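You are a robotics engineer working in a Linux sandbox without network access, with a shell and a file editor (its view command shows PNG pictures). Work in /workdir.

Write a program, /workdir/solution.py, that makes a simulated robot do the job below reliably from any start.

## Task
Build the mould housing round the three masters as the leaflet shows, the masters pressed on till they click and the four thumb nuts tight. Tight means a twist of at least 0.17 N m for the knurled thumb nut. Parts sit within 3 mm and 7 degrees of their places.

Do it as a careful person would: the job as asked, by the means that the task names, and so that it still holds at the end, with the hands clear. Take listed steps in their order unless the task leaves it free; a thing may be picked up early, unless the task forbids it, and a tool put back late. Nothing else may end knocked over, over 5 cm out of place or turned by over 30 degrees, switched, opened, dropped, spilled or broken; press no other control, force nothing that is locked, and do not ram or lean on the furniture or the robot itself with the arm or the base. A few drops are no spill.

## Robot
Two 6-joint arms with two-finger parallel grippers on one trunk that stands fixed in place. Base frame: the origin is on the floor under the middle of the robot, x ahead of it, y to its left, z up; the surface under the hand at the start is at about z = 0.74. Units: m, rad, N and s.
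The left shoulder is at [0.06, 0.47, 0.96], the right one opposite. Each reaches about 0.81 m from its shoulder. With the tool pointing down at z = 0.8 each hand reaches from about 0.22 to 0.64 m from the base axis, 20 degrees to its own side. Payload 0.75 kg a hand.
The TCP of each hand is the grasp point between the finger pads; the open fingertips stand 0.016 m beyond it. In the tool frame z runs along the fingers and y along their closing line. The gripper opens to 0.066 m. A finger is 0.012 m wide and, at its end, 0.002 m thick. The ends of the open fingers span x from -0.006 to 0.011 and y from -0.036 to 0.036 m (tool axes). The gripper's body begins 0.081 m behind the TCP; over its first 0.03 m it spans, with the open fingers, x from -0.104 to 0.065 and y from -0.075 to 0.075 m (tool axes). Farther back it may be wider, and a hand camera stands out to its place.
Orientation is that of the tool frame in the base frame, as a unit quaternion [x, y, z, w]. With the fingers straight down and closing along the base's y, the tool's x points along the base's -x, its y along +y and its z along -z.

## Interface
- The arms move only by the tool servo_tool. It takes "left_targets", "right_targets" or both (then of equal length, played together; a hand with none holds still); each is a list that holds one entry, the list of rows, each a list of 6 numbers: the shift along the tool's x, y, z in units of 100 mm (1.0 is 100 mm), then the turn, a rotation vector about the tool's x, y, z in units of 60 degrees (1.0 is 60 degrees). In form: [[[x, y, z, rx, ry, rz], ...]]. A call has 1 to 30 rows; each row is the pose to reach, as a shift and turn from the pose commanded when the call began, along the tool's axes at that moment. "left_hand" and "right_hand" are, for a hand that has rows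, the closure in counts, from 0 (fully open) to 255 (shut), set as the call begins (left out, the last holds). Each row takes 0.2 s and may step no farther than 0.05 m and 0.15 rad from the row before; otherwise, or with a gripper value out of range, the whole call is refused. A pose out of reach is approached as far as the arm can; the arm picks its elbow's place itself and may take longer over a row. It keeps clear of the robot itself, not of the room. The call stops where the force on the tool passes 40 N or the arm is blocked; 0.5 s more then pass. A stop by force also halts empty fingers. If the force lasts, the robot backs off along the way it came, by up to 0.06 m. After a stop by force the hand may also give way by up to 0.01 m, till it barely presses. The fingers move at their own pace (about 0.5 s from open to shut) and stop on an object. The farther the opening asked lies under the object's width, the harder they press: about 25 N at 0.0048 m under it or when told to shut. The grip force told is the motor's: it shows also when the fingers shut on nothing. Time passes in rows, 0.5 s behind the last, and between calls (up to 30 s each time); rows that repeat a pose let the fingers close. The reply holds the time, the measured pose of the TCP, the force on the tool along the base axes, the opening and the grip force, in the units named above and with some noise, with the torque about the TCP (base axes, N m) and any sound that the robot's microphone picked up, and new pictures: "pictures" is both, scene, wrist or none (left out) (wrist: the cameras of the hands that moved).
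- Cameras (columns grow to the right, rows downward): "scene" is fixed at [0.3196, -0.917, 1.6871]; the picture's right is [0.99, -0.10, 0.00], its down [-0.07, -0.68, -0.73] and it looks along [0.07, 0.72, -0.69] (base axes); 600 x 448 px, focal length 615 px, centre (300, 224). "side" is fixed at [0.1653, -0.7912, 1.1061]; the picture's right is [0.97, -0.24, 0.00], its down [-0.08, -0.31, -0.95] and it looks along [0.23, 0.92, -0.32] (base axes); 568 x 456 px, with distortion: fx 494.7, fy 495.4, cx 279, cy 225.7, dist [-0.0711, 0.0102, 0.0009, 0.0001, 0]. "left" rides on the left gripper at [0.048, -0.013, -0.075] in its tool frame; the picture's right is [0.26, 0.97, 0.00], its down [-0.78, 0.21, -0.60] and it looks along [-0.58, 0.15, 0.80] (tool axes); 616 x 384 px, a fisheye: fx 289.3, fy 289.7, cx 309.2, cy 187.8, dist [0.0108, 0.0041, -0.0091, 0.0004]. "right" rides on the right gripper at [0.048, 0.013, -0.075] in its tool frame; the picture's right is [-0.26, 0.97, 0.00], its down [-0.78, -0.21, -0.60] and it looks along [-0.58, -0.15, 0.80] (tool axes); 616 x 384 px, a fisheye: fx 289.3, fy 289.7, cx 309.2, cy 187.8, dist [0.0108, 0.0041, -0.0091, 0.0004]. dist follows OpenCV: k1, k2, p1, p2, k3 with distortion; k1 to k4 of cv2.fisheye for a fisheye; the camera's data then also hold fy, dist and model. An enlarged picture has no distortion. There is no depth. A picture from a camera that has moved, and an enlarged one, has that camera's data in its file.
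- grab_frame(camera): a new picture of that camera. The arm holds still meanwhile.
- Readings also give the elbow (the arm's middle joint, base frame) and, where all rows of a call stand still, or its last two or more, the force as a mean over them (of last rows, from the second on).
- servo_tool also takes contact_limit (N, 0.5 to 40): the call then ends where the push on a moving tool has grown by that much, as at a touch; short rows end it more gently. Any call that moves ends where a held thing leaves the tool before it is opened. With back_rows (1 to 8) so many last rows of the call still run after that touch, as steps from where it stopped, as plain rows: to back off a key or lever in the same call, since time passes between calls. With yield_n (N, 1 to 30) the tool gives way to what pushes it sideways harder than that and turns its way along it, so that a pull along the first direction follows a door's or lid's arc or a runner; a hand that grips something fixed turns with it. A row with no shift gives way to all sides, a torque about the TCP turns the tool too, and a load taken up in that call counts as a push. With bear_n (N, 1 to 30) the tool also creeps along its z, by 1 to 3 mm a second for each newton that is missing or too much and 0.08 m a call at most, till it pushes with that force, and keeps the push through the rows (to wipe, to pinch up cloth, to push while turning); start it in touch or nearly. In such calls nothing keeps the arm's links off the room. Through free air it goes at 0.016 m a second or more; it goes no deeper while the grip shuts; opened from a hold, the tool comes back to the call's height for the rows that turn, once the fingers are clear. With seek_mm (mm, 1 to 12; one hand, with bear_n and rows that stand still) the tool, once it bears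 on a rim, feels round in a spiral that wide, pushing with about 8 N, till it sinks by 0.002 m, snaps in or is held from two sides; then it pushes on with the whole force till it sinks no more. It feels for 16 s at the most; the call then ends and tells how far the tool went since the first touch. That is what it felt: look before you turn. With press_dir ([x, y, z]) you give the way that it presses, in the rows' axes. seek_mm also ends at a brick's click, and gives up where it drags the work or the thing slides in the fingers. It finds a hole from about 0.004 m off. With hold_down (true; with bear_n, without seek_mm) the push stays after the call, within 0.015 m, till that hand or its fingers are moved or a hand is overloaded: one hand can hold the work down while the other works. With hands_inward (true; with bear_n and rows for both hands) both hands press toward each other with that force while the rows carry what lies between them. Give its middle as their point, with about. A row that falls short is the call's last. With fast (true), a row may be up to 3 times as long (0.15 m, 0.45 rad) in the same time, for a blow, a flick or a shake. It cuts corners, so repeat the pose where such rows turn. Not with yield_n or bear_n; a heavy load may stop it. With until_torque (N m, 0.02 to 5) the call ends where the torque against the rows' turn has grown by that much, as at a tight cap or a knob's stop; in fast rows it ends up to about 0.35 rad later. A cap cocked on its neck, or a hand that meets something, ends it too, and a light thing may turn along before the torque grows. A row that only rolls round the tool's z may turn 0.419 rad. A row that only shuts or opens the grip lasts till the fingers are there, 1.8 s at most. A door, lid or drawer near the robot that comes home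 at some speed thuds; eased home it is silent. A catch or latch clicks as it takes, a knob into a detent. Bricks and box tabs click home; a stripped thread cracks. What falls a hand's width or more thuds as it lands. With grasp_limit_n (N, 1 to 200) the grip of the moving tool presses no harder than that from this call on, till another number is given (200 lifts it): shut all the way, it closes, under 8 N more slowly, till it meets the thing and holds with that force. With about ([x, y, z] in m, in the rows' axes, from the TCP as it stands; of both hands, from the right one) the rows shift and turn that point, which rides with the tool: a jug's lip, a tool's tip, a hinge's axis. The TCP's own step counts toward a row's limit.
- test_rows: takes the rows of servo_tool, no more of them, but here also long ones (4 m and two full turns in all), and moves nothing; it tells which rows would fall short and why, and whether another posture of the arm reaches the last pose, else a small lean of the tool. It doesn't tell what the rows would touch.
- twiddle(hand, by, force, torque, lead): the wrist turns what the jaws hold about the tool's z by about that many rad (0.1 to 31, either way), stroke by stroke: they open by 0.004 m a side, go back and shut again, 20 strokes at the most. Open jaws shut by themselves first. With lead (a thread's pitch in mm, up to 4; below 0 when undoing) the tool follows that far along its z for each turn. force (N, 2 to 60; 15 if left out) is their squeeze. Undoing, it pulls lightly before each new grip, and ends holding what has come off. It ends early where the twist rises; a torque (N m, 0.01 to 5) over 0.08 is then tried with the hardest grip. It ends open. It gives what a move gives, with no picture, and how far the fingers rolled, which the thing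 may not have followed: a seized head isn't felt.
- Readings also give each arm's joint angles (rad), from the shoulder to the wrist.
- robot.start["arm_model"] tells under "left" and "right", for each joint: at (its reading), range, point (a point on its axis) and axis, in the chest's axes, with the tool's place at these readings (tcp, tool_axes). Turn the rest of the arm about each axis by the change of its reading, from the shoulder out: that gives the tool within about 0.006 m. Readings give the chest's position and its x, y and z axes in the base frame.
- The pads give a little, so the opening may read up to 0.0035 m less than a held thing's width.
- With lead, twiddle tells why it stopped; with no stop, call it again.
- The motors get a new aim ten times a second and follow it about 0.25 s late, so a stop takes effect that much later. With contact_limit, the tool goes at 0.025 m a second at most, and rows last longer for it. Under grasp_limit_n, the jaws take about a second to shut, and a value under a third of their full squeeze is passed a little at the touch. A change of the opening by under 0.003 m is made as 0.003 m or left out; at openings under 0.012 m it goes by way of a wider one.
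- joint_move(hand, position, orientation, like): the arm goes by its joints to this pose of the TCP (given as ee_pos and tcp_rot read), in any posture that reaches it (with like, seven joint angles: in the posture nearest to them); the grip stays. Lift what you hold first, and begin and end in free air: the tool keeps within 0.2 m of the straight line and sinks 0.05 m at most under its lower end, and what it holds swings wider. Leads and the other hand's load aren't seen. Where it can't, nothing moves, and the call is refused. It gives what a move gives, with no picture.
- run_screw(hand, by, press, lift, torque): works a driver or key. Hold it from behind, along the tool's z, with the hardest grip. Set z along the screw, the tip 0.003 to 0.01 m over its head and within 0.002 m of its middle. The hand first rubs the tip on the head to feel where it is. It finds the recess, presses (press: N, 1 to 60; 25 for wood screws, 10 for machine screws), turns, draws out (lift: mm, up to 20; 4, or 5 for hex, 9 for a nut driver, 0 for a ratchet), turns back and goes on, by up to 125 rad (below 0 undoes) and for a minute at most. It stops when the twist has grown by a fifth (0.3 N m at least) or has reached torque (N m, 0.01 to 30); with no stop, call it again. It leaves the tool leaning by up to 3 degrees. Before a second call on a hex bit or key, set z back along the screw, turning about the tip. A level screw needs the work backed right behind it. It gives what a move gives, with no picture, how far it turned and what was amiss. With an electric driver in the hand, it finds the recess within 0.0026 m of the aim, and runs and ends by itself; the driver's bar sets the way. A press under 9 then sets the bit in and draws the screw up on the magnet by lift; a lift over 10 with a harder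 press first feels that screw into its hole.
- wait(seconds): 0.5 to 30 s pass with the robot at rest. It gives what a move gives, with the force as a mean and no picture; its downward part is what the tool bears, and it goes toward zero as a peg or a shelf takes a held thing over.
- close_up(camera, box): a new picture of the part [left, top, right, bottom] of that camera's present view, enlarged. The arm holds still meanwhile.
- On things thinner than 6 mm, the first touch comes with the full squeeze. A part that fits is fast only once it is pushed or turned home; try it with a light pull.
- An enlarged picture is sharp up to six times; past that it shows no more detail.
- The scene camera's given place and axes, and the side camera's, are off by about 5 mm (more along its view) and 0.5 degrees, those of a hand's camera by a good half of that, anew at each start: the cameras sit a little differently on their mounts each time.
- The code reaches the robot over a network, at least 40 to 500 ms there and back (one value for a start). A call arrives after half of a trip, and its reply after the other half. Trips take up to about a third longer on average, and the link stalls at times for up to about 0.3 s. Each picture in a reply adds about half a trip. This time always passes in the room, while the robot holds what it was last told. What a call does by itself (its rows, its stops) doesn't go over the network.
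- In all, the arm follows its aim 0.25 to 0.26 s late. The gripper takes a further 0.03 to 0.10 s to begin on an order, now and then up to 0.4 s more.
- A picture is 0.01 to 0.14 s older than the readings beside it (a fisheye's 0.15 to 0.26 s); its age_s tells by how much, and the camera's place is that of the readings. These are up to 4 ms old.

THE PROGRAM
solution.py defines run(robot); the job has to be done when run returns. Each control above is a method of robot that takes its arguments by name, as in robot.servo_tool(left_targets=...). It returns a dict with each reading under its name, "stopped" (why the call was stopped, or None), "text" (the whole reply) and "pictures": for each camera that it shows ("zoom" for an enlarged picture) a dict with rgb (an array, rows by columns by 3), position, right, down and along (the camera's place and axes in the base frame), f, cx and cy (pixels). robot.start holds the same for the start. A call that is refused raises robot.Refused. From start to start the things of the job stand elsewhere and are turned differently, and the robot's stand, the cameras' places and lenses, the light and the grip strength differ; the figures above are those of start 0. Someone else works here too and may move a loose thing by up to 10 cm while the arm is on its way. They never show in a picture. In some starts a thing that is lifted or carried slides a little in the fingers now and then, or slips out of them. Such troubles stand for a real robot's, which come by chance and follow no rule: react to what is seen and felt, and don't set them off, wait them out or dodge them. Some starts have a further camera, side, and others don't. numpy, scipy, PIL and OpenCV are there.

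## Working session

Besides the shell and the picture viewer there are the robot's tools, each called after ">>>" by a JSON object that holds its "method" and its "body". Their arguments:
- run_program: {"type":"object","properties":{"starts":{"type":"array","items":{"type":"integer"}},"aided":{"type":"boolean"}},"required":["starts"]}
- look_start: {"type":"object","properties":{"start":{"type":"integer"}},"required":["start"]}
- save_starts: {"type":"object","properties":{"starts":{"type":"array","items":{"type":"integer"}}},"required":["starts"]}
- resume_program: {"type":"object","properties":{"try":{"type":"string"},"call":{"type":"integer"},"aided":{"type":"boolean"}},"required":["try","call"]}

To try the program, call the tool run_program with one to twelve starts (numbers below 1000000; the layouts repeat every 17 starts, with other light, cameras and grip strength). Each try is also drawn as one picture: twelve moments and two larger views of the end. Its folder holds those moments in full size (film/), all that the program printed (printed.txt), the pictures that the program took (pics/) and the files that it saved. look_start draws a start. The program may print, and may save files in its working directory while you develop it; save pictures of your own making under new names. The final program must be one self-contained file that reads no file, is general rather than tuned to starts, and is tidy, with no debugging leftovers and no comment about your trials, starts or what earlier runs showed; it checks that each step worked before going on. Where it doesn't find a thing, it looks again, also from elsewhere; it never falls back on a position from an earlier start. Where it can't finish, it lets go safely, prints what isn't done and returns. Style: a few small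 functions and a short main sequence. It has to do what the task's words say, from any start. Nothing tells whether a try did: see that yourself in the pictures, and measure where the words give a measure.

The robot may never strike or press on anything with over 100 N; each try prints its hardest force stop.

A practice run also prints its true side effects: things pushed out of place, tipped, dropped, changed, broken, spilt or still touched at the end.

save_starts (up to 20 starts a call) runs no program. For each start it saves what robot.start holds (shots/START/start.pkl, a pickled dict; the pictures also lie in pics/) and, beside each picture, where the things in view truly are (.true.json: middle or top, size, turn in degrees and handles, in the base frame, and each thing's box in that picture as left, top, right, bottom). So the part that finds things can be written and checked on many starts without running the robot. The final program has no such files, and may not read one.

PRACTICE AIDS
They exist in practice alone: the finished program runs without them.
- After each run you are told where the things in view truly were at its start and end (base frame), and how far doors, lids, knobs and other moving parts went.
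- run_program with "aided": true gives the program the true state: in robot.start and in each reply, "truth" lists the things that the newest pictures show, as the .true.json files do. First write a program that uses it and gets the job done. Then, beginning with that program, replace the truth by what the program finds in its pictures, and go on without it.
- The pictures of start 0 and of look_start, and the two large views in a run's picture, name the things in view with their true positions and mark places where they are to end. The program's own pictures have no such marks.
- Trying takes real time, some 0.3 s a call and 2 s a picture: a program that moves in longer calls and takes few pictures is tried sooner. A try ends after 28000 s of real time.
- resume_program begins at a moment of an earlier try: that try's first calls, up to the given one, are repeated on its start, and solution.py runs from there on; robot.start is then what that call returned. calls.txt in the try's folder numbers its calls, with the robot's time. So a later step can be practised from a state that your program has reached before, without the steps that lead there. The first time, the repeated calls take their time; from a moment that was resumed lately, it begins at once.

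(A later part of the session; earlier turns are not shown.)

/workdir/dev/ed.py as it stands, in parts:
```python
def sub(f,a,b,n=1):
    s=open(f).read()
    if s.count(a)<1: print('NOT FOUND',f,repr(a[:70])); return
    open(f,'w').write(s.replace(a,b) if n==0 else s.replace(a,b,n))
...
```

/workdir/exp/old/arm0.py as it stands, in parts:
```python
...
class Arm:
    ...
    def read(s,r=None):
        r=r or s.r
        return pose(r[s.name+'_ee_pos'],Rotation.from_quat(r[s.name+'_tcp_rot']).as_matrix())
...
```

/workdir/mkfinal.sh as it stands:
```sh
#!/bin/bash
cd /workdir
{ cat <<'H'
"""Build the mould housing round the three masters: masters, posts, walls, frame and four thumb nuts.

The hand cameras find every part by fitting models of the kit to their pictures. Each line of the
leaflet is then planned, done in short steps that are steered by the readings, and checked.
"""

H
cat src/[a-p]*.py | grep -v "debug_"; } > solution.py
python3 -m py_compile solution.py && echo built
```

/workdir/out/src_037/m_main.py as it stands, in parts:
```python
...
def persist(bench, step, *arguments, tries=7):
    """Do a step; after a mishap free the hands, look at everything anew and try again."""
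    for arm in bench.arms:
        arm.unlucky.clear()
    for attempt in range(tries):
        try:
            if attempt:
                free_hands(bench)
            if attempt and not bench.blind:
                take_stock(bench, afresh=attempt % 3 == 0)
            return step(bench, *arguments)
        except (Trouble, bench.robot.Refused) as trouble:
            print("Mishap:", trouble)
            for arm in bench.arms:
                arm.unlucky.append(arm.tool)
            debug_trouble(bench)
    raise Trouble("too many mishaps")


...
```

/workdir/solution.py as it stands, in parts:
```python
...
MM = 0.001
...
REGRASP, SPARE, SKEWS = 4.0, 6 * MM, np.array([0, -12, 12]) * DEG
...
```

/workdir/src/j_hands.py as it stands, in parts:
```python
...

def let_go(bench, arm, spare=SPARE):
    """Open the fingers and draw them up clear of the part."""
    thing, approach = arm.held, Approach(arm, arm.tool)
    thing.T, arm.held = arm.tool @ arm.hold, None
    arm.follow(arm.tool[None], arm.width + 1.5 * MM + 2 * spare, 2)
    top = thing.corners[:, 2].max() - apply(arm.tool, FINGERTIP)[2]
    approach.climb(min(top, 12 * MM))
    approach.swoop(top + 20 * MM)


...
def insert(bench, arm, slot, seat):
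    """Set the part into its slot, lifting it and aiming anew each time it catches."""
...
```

```bash
cd /workdir; cat src/i_find.py | grep -v debug_; sed -n 48,170p src/g_bench.py; python3 - <<'E'
import ast,re
s=open('/workdir/solution.py').read() if 0 else ''.join(l for f in sorted(__import__('glob').glob('/workdir/src/[a-p]*.py')) for l in open(f) if 'debug_' not in l)
t=ast.parse(s)
names=[n.id for n in ast.walk(t) if isinstance(n,ast.Name) and isinstance(n.ctx,ast.Load)]+[n.attr for n in ast.walk(t) if isinstance(n,ast.Attribute) and isinstance(n.ctx,ast.Load)]
for n in ast.walk(t):
    if isinstance(n,(ast.FunctionDef,ast.ClassDef)) and n.name not in names and not n.name.startswith('__'): print('unused def',n.name)
    if isinstance(n,ast.Name) and isinstance(n.ctx,ast.Store) and n.id not in names: print('unused name',n.id,n.lineno)
    if isinstance(n,ast.Attribute) and isinstance(n.ctx,ast.Store) and n.attr not in names: print('unused attr',n.attr,n.lineno)
    if isinstance(n,ast.FunctionDef):
        loads={m.id for m in ast.walk(n) if isinstance(m,ast.Name) and isinstance(m.ctx,ast.Load)}
        for m in ast.walk(n):
            if isinstance(m,ast.Name) and isinstance(m.ctx,ast.Store) and m.id not in loads and m.id!='_': print('unused local',n.name,m.id)
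        for a in n.args.args:
            if a.arg not in loads and a.arg!='self': print('unused arg',n.name,a.arg)
for m in 'contextlib functools itertools re ConvexHull Rotation cv2'.split():
    if m not in names: print('unused import',m)
import builtins
defs={n.id for n in ast.walk(t) if isinstance(n,ast.Name) and isinstance(n.ctx,ast.Store)}|{n.name for n in ast.walk(t) if isinstance(n,(ast.FunctionDef,ast.ClassDef))}|{a.arg for a in ast.walk(t) if isinstance(a,ast.arg)}|{(a.asname or a.name) for a in ast.walk(t) if isinstance(a,ast.alias)}|{h.name for h in ast.walk(t) if isinstance(h,ast.ExceptHandler)}
print('undefined',{n.id for n in ast.walk(t) if isinstance(n,ast.Name) and n.id not in defs and not hasattr(builtins,n.id)})
E
```

```text
# ---------------------------------------------------------------- finding the parts

HUES = {"orange": (27, 11, 0.55), "red": (-2, 15, 0.45), "purple": (271, 25, 0.3), "blue": (205, 20, 0.2), "brass": (52, 16, 0.1)}
GRAIN = 2 * MM


def hues(view, points):
    """The white-balanced colours of points, the same as hue, saturation and value, and where they have each tone."""
    rgb = np.float32((view.sample(view.pixels(points), view.smooth) + 1) / view.white)
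    hue, saturation, value = cv2.split(cv2.cvtColor(rgb, cv2.COLOR_RGB2HSV))
    maps = {tone: (abs(wrap(hue - middle, 360)) < width) & (saturation > least) for tone, (middle, width, least) in HUES.items()}
    return rgb, (hue, saturation, value), maps


def tinted(views, kind, T, covers):
    """How much of a part at a pose shows its colour."""
    points = apply(T, kind.shape.skin(4 * MM))
    shares = [hues(view, points[:, None])[2][kind.tone][view.clear(points, covers), 0] for view in views]
    return np.concatenate(shares + [[0]]).mean()


def likeness(view, grid, grounds):
    """For each tone, where a grid looks like a part of it; grey parts are what differs from the ground round them."""
    rgb, (hue, saturation, value), maps = hues(view, grid)
    odd, level = np.zeros_like(hue), np.log(rgb)
    for ground in filter(np.any, grounds):
        plain = np.float32(ground & (np.linalg.norm(level - np.median(level[ground], 0), axis=2) < 0.5))[..., None]
        mean = cv2.blur(level * plain, (51, 51)) / (cv2.blur(plain, (51, 51))[..., None] + 1e-4)
        odd += ground * np.clip(np.linalg.norm(level - mean, axis=2) / 0.4, 0, 1)
    maps["any"] = odd * ((saturation < 0.3) | (abs(hue - 140) < 30)) * ~maps["brass"]
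    maps["black"] = (saturation < 0.25) & (value < 0.45)
    maps["brass"] = maps["brass"] + 0.2 * odd
    return {tone: np.float16(image) for tone, image in maps.items()}


def best_views(views, point, count=4):
    """Near views, from different sides, in which the fingers leave a point free."""
    points, chosen = point + block((-12, 12), (-12, 12), (0,)), []
    sights = np.array([view.T[:3, 3] - point for view in views])
    merit = np.array([view.clear(points).mean() ** 2 for view in views]) / np.linalg.norm(sights, axis=1)
    while len(chosen) < count and merit.max() > 0:
        chosen.append(views[merit.argmax()])
        merit *= np.minimum(np.linalg.norm(unit(sights) - unit(sights[merit.argmax()]), axis=1) / 0.4, 1)
    return chosen


class Survey:
    """Wide pictures laid over the ground, in which to look for loose parts."""

    def __init__(self, bench):
        self.bench, self.views, self.weights, self.maps = bench, [], [], []
        x, y = np.mgrid[TABLE_EDGE + 4:LEAFLET_EDGE + 15:GRAIN / MM, -500:500:GRAIN / MM]
        self.grid = apply(bench.board, np.dstack([x, y, np.full_like(x, -BOARD_DEPTH)]) * MM)
        outside = np.max([BOARD[0] - x, x - BOARD[1], abs(y) - BOARD[2]], 0)
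        self.grounds = outside < -6, outside > 6

    def add(self, views):
        known = [(thing.kind.shape, thing.T) for thing in self.bench.things] + [(FITTINGS, self.bench.board)]
        for view in views:
            seen, distance = view.shows(self.grid, known), np.linalg.norm(self.grid - view.T[:3, 3], axis=2)
            self.views.append(view)
            self.weights.append(np.float32(seen * sum(self.grounds) * (0.3 / distance) ** 4))
            self.maps.append(likeness(view, self.grid, [seen & ground for ground in self.grounds]))

    def places(self, kind, count):
        """The places that look most like a kind of part, leaving out what known things account for."""
        size, tried = kind.half[:2].max(), np.zeros(self.grid.shape[:2], bool)
        on_plate = (abs(apply(inv(self.bench.plate), self.grid)[..., :2]) < PLATE.corners.max(0)[:2] + 10 * MM).all(2)
        for _ in range(count):
            total = sum(weight * maps[kind.tone] for weight, maps in zip(self.weights, self.maps))
            total, weight = (cv2.GaussianBlur(a, (0, 0), 0.6 * size / GRAIN) for a in (total, sum(self.weights)))
            image = total / (weight + 0.2 + 0.2 * cv2.dilate(weight, np.ones((41, 41)))) * np.where(on_plate, 0.25, 1)
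            place = self.grid[np.unravel_index(np.where(tried, -1, image).argmax(), image.shape)]
            tried |= np.linalg.norm(self.grid - place, axis=2) < max(size, 25 * MM)
            yield place

    def fit(self, kind, T):
        """Refine a pose; one that is nearly level is made so and counts a little more, one of the wrong colour less."""
        views, covers = best_views(self.views, T[:3, 3]), screens(self.bench, T)
        fit = fit_pose(views, kind.shape, T, doubt(3, 8), covers, (7, 4, 3))
        level = settled(self.bench, kind, fit.T)
        rise, tilt = gap(level, fit.T)
        if rise < 7 * MM and tilt * kind.half.max() < 3.7 * MM:
            fit.T = fit_pose(views, kind.shape, level, seen_from(level, doubt((3, 3, 0.05), (0.05, 0.05, 8))), covers, (4, 3)).T
            fit.support += 0.05
        if kind.tone in HUES and tinted(views, kind, fit.T, covers) < 0.12:
            fit.support *= 0.6
        return fit

    def examine(self, kind, place):
        """Try a kind of part in every way that it can lie at a place, and give the best fit."""
        views, relief, covers = best_views(self.views, place), self.bench.relief(), screens(self.bench, pose(place))
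        slides = np.mgrid[-8:9, -8:9, 0:1].reshape(3, -1).T * max(2 * MM, kind.half.max() / 20)
        tries = [sorted((slid(views, kind.shape, relief.dropped(kind.shape, pose(place) @ T), slides, 2, covers) for T in lies),
                        key=lambda option: -option[0])[:2] for lies in kind.lies]
        tries = sorted(itertools.chain(*tries), key=lambda option: -option[0])[:5]
        tries = [slid(views, kind.shape, relief.dropped(kind.shape, T), slides / 2, 1, covers)[1] for _, T in tries]
        return max((self.fit(kind, T) for T in tries), key=lambda fit: fit.support)

    def refind(self, kind, T):
        """Look for a part where it was last seen; it may have fallen over there."""
        fits = [self.fit(kind, T)] + ([self.examine(kind, T[:3, 3])] if kind.topple else [])
        return self.accept(kind, max(fits, key=lambda fit: fit.support), FAIR_MATCH)

    def accept(self, kind, fit, least=SURE_MATCH):
        if fit.support < least or any(gap(thing.T, fit.T)[0] < 12 * MM for thing in self.bench.things):
            return False
        self.bench.things.append(Thing(kind, fit.T))
        for view, weight in zip(self.views, self.weights):
            weight *= view.shows(self.grid, [(kind.shape, fit.T)])
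        return True

    def search(self, kind, hints, again):
        """Look for the missing parts of a kind; again gives more pictures of a doubtful place."""
        doubtful = []
        for view in self.views:
            view.slopes.clear()
        for place in itertools.chain(self.places(kind, missing(self.bench, kind) + 5), hints):
            if not missing(self.bench, kind):
                return
            fit = self.examine(kind, place)
            if not self.accept(kind, fit):
                doubtful.append((fit.support - 0.02 * len(doubtful), fit.T[:3, 3]))
        fits = []
        for _, place in sorted(doubtful, key=lambda option: -option[0]):
            if missing(self.bench, kind):
                self.add(again(place))
                fits.append(self.examine(kind, place))
                self.accept(kind, fits[-1], FAIR_MATCH)
        for fit in sorted(fits, key=lambda fit: -fit.support):
            if missing(self.bench, kind):
                self.accept(kind, fit, GOOD_MATCH)


def missing(bench, kind):
    return KIT[kind] - sum(thing.kind is kind for thing in bench.things)


def settled(bench, kind, T):
    """The level rest, on the plate, the board or the table, that is nearest to a pose."""
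    ups = np.array([(T @ like)[:3, :3] @ rest[2, :3] for rest in kind.rests for like in kind.likes])
    T = about(T[:3, 3], swing(ups[ups[:, 2].argmax()], UP)) @ T
    drops = bench.board[2, 3] - np.array([0, BOARD_DEPTH, TABLE_DEPTH]) * MM - apply(T, kind.shape.corners)[:, 2].min()
    return shift(z=min(drops, key=abs)) @ T


def look_round(bench, point):
    """Wide pictures of a place from several sides."""
    x, y, _ = apply(inv(bench.board), point) / MM
    arm, views = bench.arms[int(point[1] < 0)], []
    park(bench, bench.other(arm))
    with contextlib.suppress(Trouble):
        for dx, dy in (-70, 0), (20, 60), (20, -60):
            views += overview(bench, arm, x + dx, y + dy, 0.22)
    return views


def take_stock(bench, afresh=False):
    """Find the plate and every part that is not built in yet: where it is expected, or else, or afresh, anywhere."""
    survey, views = Survey(bench), []
    for arm in sorted(bench.arms, key=lambda arm: -gap(arm.tool, rest_pose(arm))[0]):
        for x, y in [(-130, 70), (-130, 290), (-60, 400), (130, 300), (130, 100), (0, 100)]:
            views += overview(bench, arm, x, y * arm.side)
        park(bench, arm)
    if not bench.blind:
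        track_plate(bench, best_views(views, bench.plate[:3, 3]), 12 * MM, rot_z(np.arange(-20, 21, 5) * DEG))
    for slot in bench.slots:
        if slot.thing and not slot.done:
            slot.thing.slot, slot.thing = None, None
    expected = [(t.kind, t.T) for t in bench.things if t.slot is None] or [(kind, bench.board @ T) for kind, T in HOMES]
    bench.things, bench.blind = [t for t in bench.things if t.slot is not None], False
    survey.add(views)
    gone = [(kind, T) for kind, T in expected if afresh and kind.topple or not survey.refind(kind, T)]
    for kind in KIT:
        survey.search(kind, [T[:3, 3] for other, T in gone if other is kind], functools.partial(look_round, bench))
def load_points(arm):
    points = hand_points(round(arm.width / 2 / MM))
    if arm.held is None:
        return points
    return np.r_[points, apply(arm.hold, arm.held.kind.shape.skin(4 * MM))]


def hand_gap(tool, half_opening, poses):
    """How far a hand at each of these poses stays from one at the tool's pose."""
    points = apply(inv(tool) @ poses, np.r_[PALM.skin(25 * MM), finger_shape(6).skin(20 * MM)])
    return np.minimum(PALM.distance(points), finger_shape(half_opening).distance(points)).min(-1)


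def rest_pose(arm):
    return hand_down((0.22, 0.44 * arm.side, 1.0))


def raised(arm, T, height):
    """A pose this much higher, drawn in toward the shoulder as far as the arm's reach demands."""
    inward = unit((arm.shoulder - T[:3, 3]) * (1, 1, 0))
    poses = pose(height * UP + np.outer(np.arange(0, 0.1, 0.005), inward)) @ T
    return poses[np.argmax(arm.slack(poses) > 0.02)]


def route(bench, arm, goal):
    """A clear way to a pose: straight by the joints, or over the top."""
    relief, points, start = bench.relief(), load_points(arm), arm.tool
    best, far = (0, None), np.hypot(*(goal - start)[:2, 3]) > 0.04
    least = [max(bench.board[2, 3] + LOOSE_TOP - apply(T, points)[:, 2].min(), 0) * far for T in (start, goal)]
    for rise, drop in np.add(sorted(itertools.product((0, 0.03, 0.06, 0.1, 0.16), repeat=2), key=sum), least):
        stops = [start] + [raised(arm, T, h) for T, h in ((start, rise), (goal, drop)) if h] + [goal]
        legs = [arm.way(a, b, 8 * MM, 0.05) for a, b in zip(stops, stops[1:])]
        fine = np.concatenate(legs)
        room = relief.room(fine, points)
        room[:min(np.argmax(room > 0), len(legs[0]) - 1) if rise else 0] = 1
        inner = relief.room(shift(z=-10 * MM) @ fine, points)[4:-4]
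        level = room.min() and room.min() + min(inner, default=3)
        if level > best[0]:
            best = level, stops
        if level >= min(room[0], room[-1]) + 3:
            break
    if not best[0]:
        raise Trouble("no clear way for the " + arm.name + " arm")
    return np.concatenate([arm.way(a, b) for a, b in zip(best[1], best[1][1:])])


def travel(bench, arm, goal, opening=None):
    if not arm.follow(route(bench, arm, goal), opening, 2) or gap(arm.tool, goal)[0] > 28 * MM:
        arm.aim, arm.adrift = arm.read, True
        raise Trouble("the " + arm.name + " arm was stopped on its way")


def park(bench, arm):
    if gap(arm.tool, rest_pose(arm))[0] > 0.03:
        travel(bench, arm, rest_pose(arm))
    if arm.adrift:
        arm.zero()


def viewpoints(bench, arm, point, distances, leans=(0, 20, 40)):
    """Poses within reach and clear of everything in which the camera sees a point just past the fingertips."""
    heading = np.arctan2(*(point - arm.shoulder)[1::-1])
    poses = np.array([hand_down((0, 0, 0), heading + roll * DEG, lean * DEG, heading + side * DEG)
                      for roll in range(-150, 151, 30) for lean in leans for side in (-50, 0, 50)[lean == 0:3 - (lean == 0)]])
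    sight = unit(FINGERTIP - arm.eye[:3, 3])
    poses = np.concatenate([pose(point - apply(poses, arm.eye[:3, 3] + distance * sight)) @ poses for distance in distances])
    poses = poses[arm.slack(poses) > 0.08]
    return poses[bench.relief().room(shift(z=-10 * MM) @ poses, load_points(arm)) == 3]


def find_plate(bench, arm):
    """Look down from one place after another till the plate is seen, stripe and all."""
    for x, y, roll in [(0.3, 0.15, 0), (0.4, 0.2, -0.4), (0.28, 0.05, 0.3), (0.36, 0.33, -0.8), (0.42, 0.1, -1.2)]:
        T = hand_down((x, y * arm.side, 1.06), roll * arm.side, 0.15, -0.7 * arm.side)
        if arm.slack(T) < 0:
            continue
        travel(bench, arm, T)
        view = arm.look()
        guess = spot_plate(view)
        fits = [sight_plate(view, guess @ rot_z(half_turn)) for half_turn in (0, np.pi)]
        stripes = [apply(fit.T, np.linspace((-62.5, -50, 0), (-62.5, 50, 0), 21) * MM) for fit in fits]
        reds = [(view.clear(s) & (tone_level(view.sample(view.pixels(s)), "red") > 30)).sum() for s in stripes]
        if max(reds) > 7 and fits[np.argmax(reds)].support > 0.4:
            return fits[np.argmax(reds)].T
    raise Trouble("the base plate is not found")


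def calibrate(bench, arm, count=8):
    """Sight the plate from postures that differ as much as possible, and solve for the arm's errors."""
    poses = viewpoints(bench, arm, bench.plate[:3, 3], (0.21, 0.26), (0, 15, 30, 45))
    joints = arm.joints(poses) * (3, 3, 3, 2, 2, 1)
    chosen = [np.argmin(abs(joints[:, 5]))]
    while len(chosen) < count:
        chosen.append(np.linalg.norm(joints[:, None] - joints[chosen], axis=2).min(1).argmax())
    views = []
    for T in poses[sorted(chosen, key=lambda k: joints[k, 5])]:
        travel(bench, arm, T)
        views.append(arm.look(apply(arm.tool, arm.fingers.corners[arm.fingers.corners[:, 2] > 0]), 35))
    fits = [sight_plate(view, bench.plate) for view in views]
    least = max(0.4, 0.7 * max(fit.support for fit in fits))
    good = [(view, fit) for view, fit in zip(views, fits) if fit.support > least]
    if len(good) < count / 2 + 1:
        raise Trouble("the plate is seen too seldom to calibrate the " + arm.name + " arm")
    for view, fit in good:
        bench.calibration.add(arm, view, fit)
    bench.calibration.eyes[bench.arms.index(arm)] = fit_fingers(arm, views[::3])
    bench.calibration.solve()
    bench.board = bench.plate = bench.calibration.plate


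def overview(bench, arm, x, y, distance=0.3):
    """A wide picture round a place of the board, as much from above as the arm can."""
    poses = viewpoints(bench, arm, apply(bench.board, (x * MM, y * MM, -BOARD_DEPTH * MM)), (distance,), (0, 12, 24, 36))
    if not len(poses):
        return []
    cameras = poses @ arm.eye
    cost = 3 * cameras[:, 2, 2] + abs(cameras[:, 0, 0]) + 0.2 * abs(arm.joints(poses) - arm.joints(arm.tool)).max(1)
    travel(bench, arm, poses[cost.argmin()], OPENING)
    return [arm.look()]
unused arg let_go bench
unused local accept weight
unused local accept weight
unused name _ 1942
unused name _ 2207
unused name _ 458
unused name _ 1301
unused name _ 1443
unused name _ 1523
unused name _ 1635
unused name _ 1641
unused name _ 1735
unused name _ 1994
unused name _ 1994
unused name _ 2006
unused name _ 2079
unused name _ 2097
unused name _ 1338
unused name _ 1499
unused name _ 381
unused name _ 876
unused name _ 1471
undefined set()
```

```bash
cd /workdir; grep -n "let_go(" src/*.py; python3 - <<'E'
import sys,glob; sys.path.insert(0,'dev')
from ed import *
sub('src/j_hands.py','def let_go(bench, arm, spare=SPARE):','def let_go(arm):')
sub('src/j_hands.py','arm.width + 1.5 * MM + 2 * spare','arm.width + 1.5 * MM + 2 * SPARE')
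for f in glob.glob('src/*.py'):
    s=open(f).read(); open(f,'w').write(s.replace('let_go(bench, ','let_go('))
sub('src/m_main.py','except (Trouble, bench.robot.Refused) as trouble:','except (Trouble, ValueError, bench.robot.Refused) as trouble:')
E
grep -n "let_go(" src/*.py; ./mkfinal.sh; wc -l solution.py; awk 'length>140' solution.py | wc -l; tail -32 solution.py; python3 dev/t_fake.py 10 | tail -4; cp solution.py out/solution_final_a.py; rm -rf out/src_038; cp -r src out/src_038
```

```text
src/j_hands.py:274:def let_go(bench, arm, spare=SPARE):
src/j_hands.py:315:    let_go(bench, arm)
src/m_main.py:92:    let_go(bench, approach.arm)
src/m_main.py:123:        return let_go(bench, arm)
src/j_hands.py:274:def let_go(arm):
src/j_hands.py:315:    let_go(arm)
src/m_main.py:92:    let_go(approach.arm)
src/m_main.py:123:        return let_go(arm)
built
2324 solution.py
1
    for arm in sorted(bench.arms, key=lambda arm: -arm.tool[2, 3]):
        park(bench, arm)


def persist(bench, step, *arguments, tries=7):
    """Do a step; after a mishap free the hands, look at everything anew and try again."""
    for arm in bench.arms:
        arm.unlucky.clear()
    for attempt in range(tries):
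        try:
            if attempt:
                free_hands(bench)
            if attempt and not bench.blind:
                take_stock(bench, afresh=attempt % 3 == 0)
            return step(bench, *arguments)
        except (Trouble, ValueError, bench.robot.Refused) as trouble:
            print("Mishap:", trouble)
            for arm in bench.arms:
                arm.unlucky.append(arm.tool)
    raise Trouble("too many mishaps")


def run(robot):
    bench = Bench(robot)
    try:
        persist(bench, get_ready, tries=3)
        for slot in bench.slots:
            persist(bench, fill, slot)
    except Trouble:
        print("Not done:", ", ".join(slot.kind.name for slot in bench.slots if not slot.done))
    with contextlib.suppress(Trouble):
        persist(bench, free_hands, tries=2)
   unveil 5   nut left span 167 pace 23 turned 2291 time 96
10 slot 15 calls 1075 time 1983
peak MB 191.256 now 141.936 :	   93172 kB
RssFile:
```

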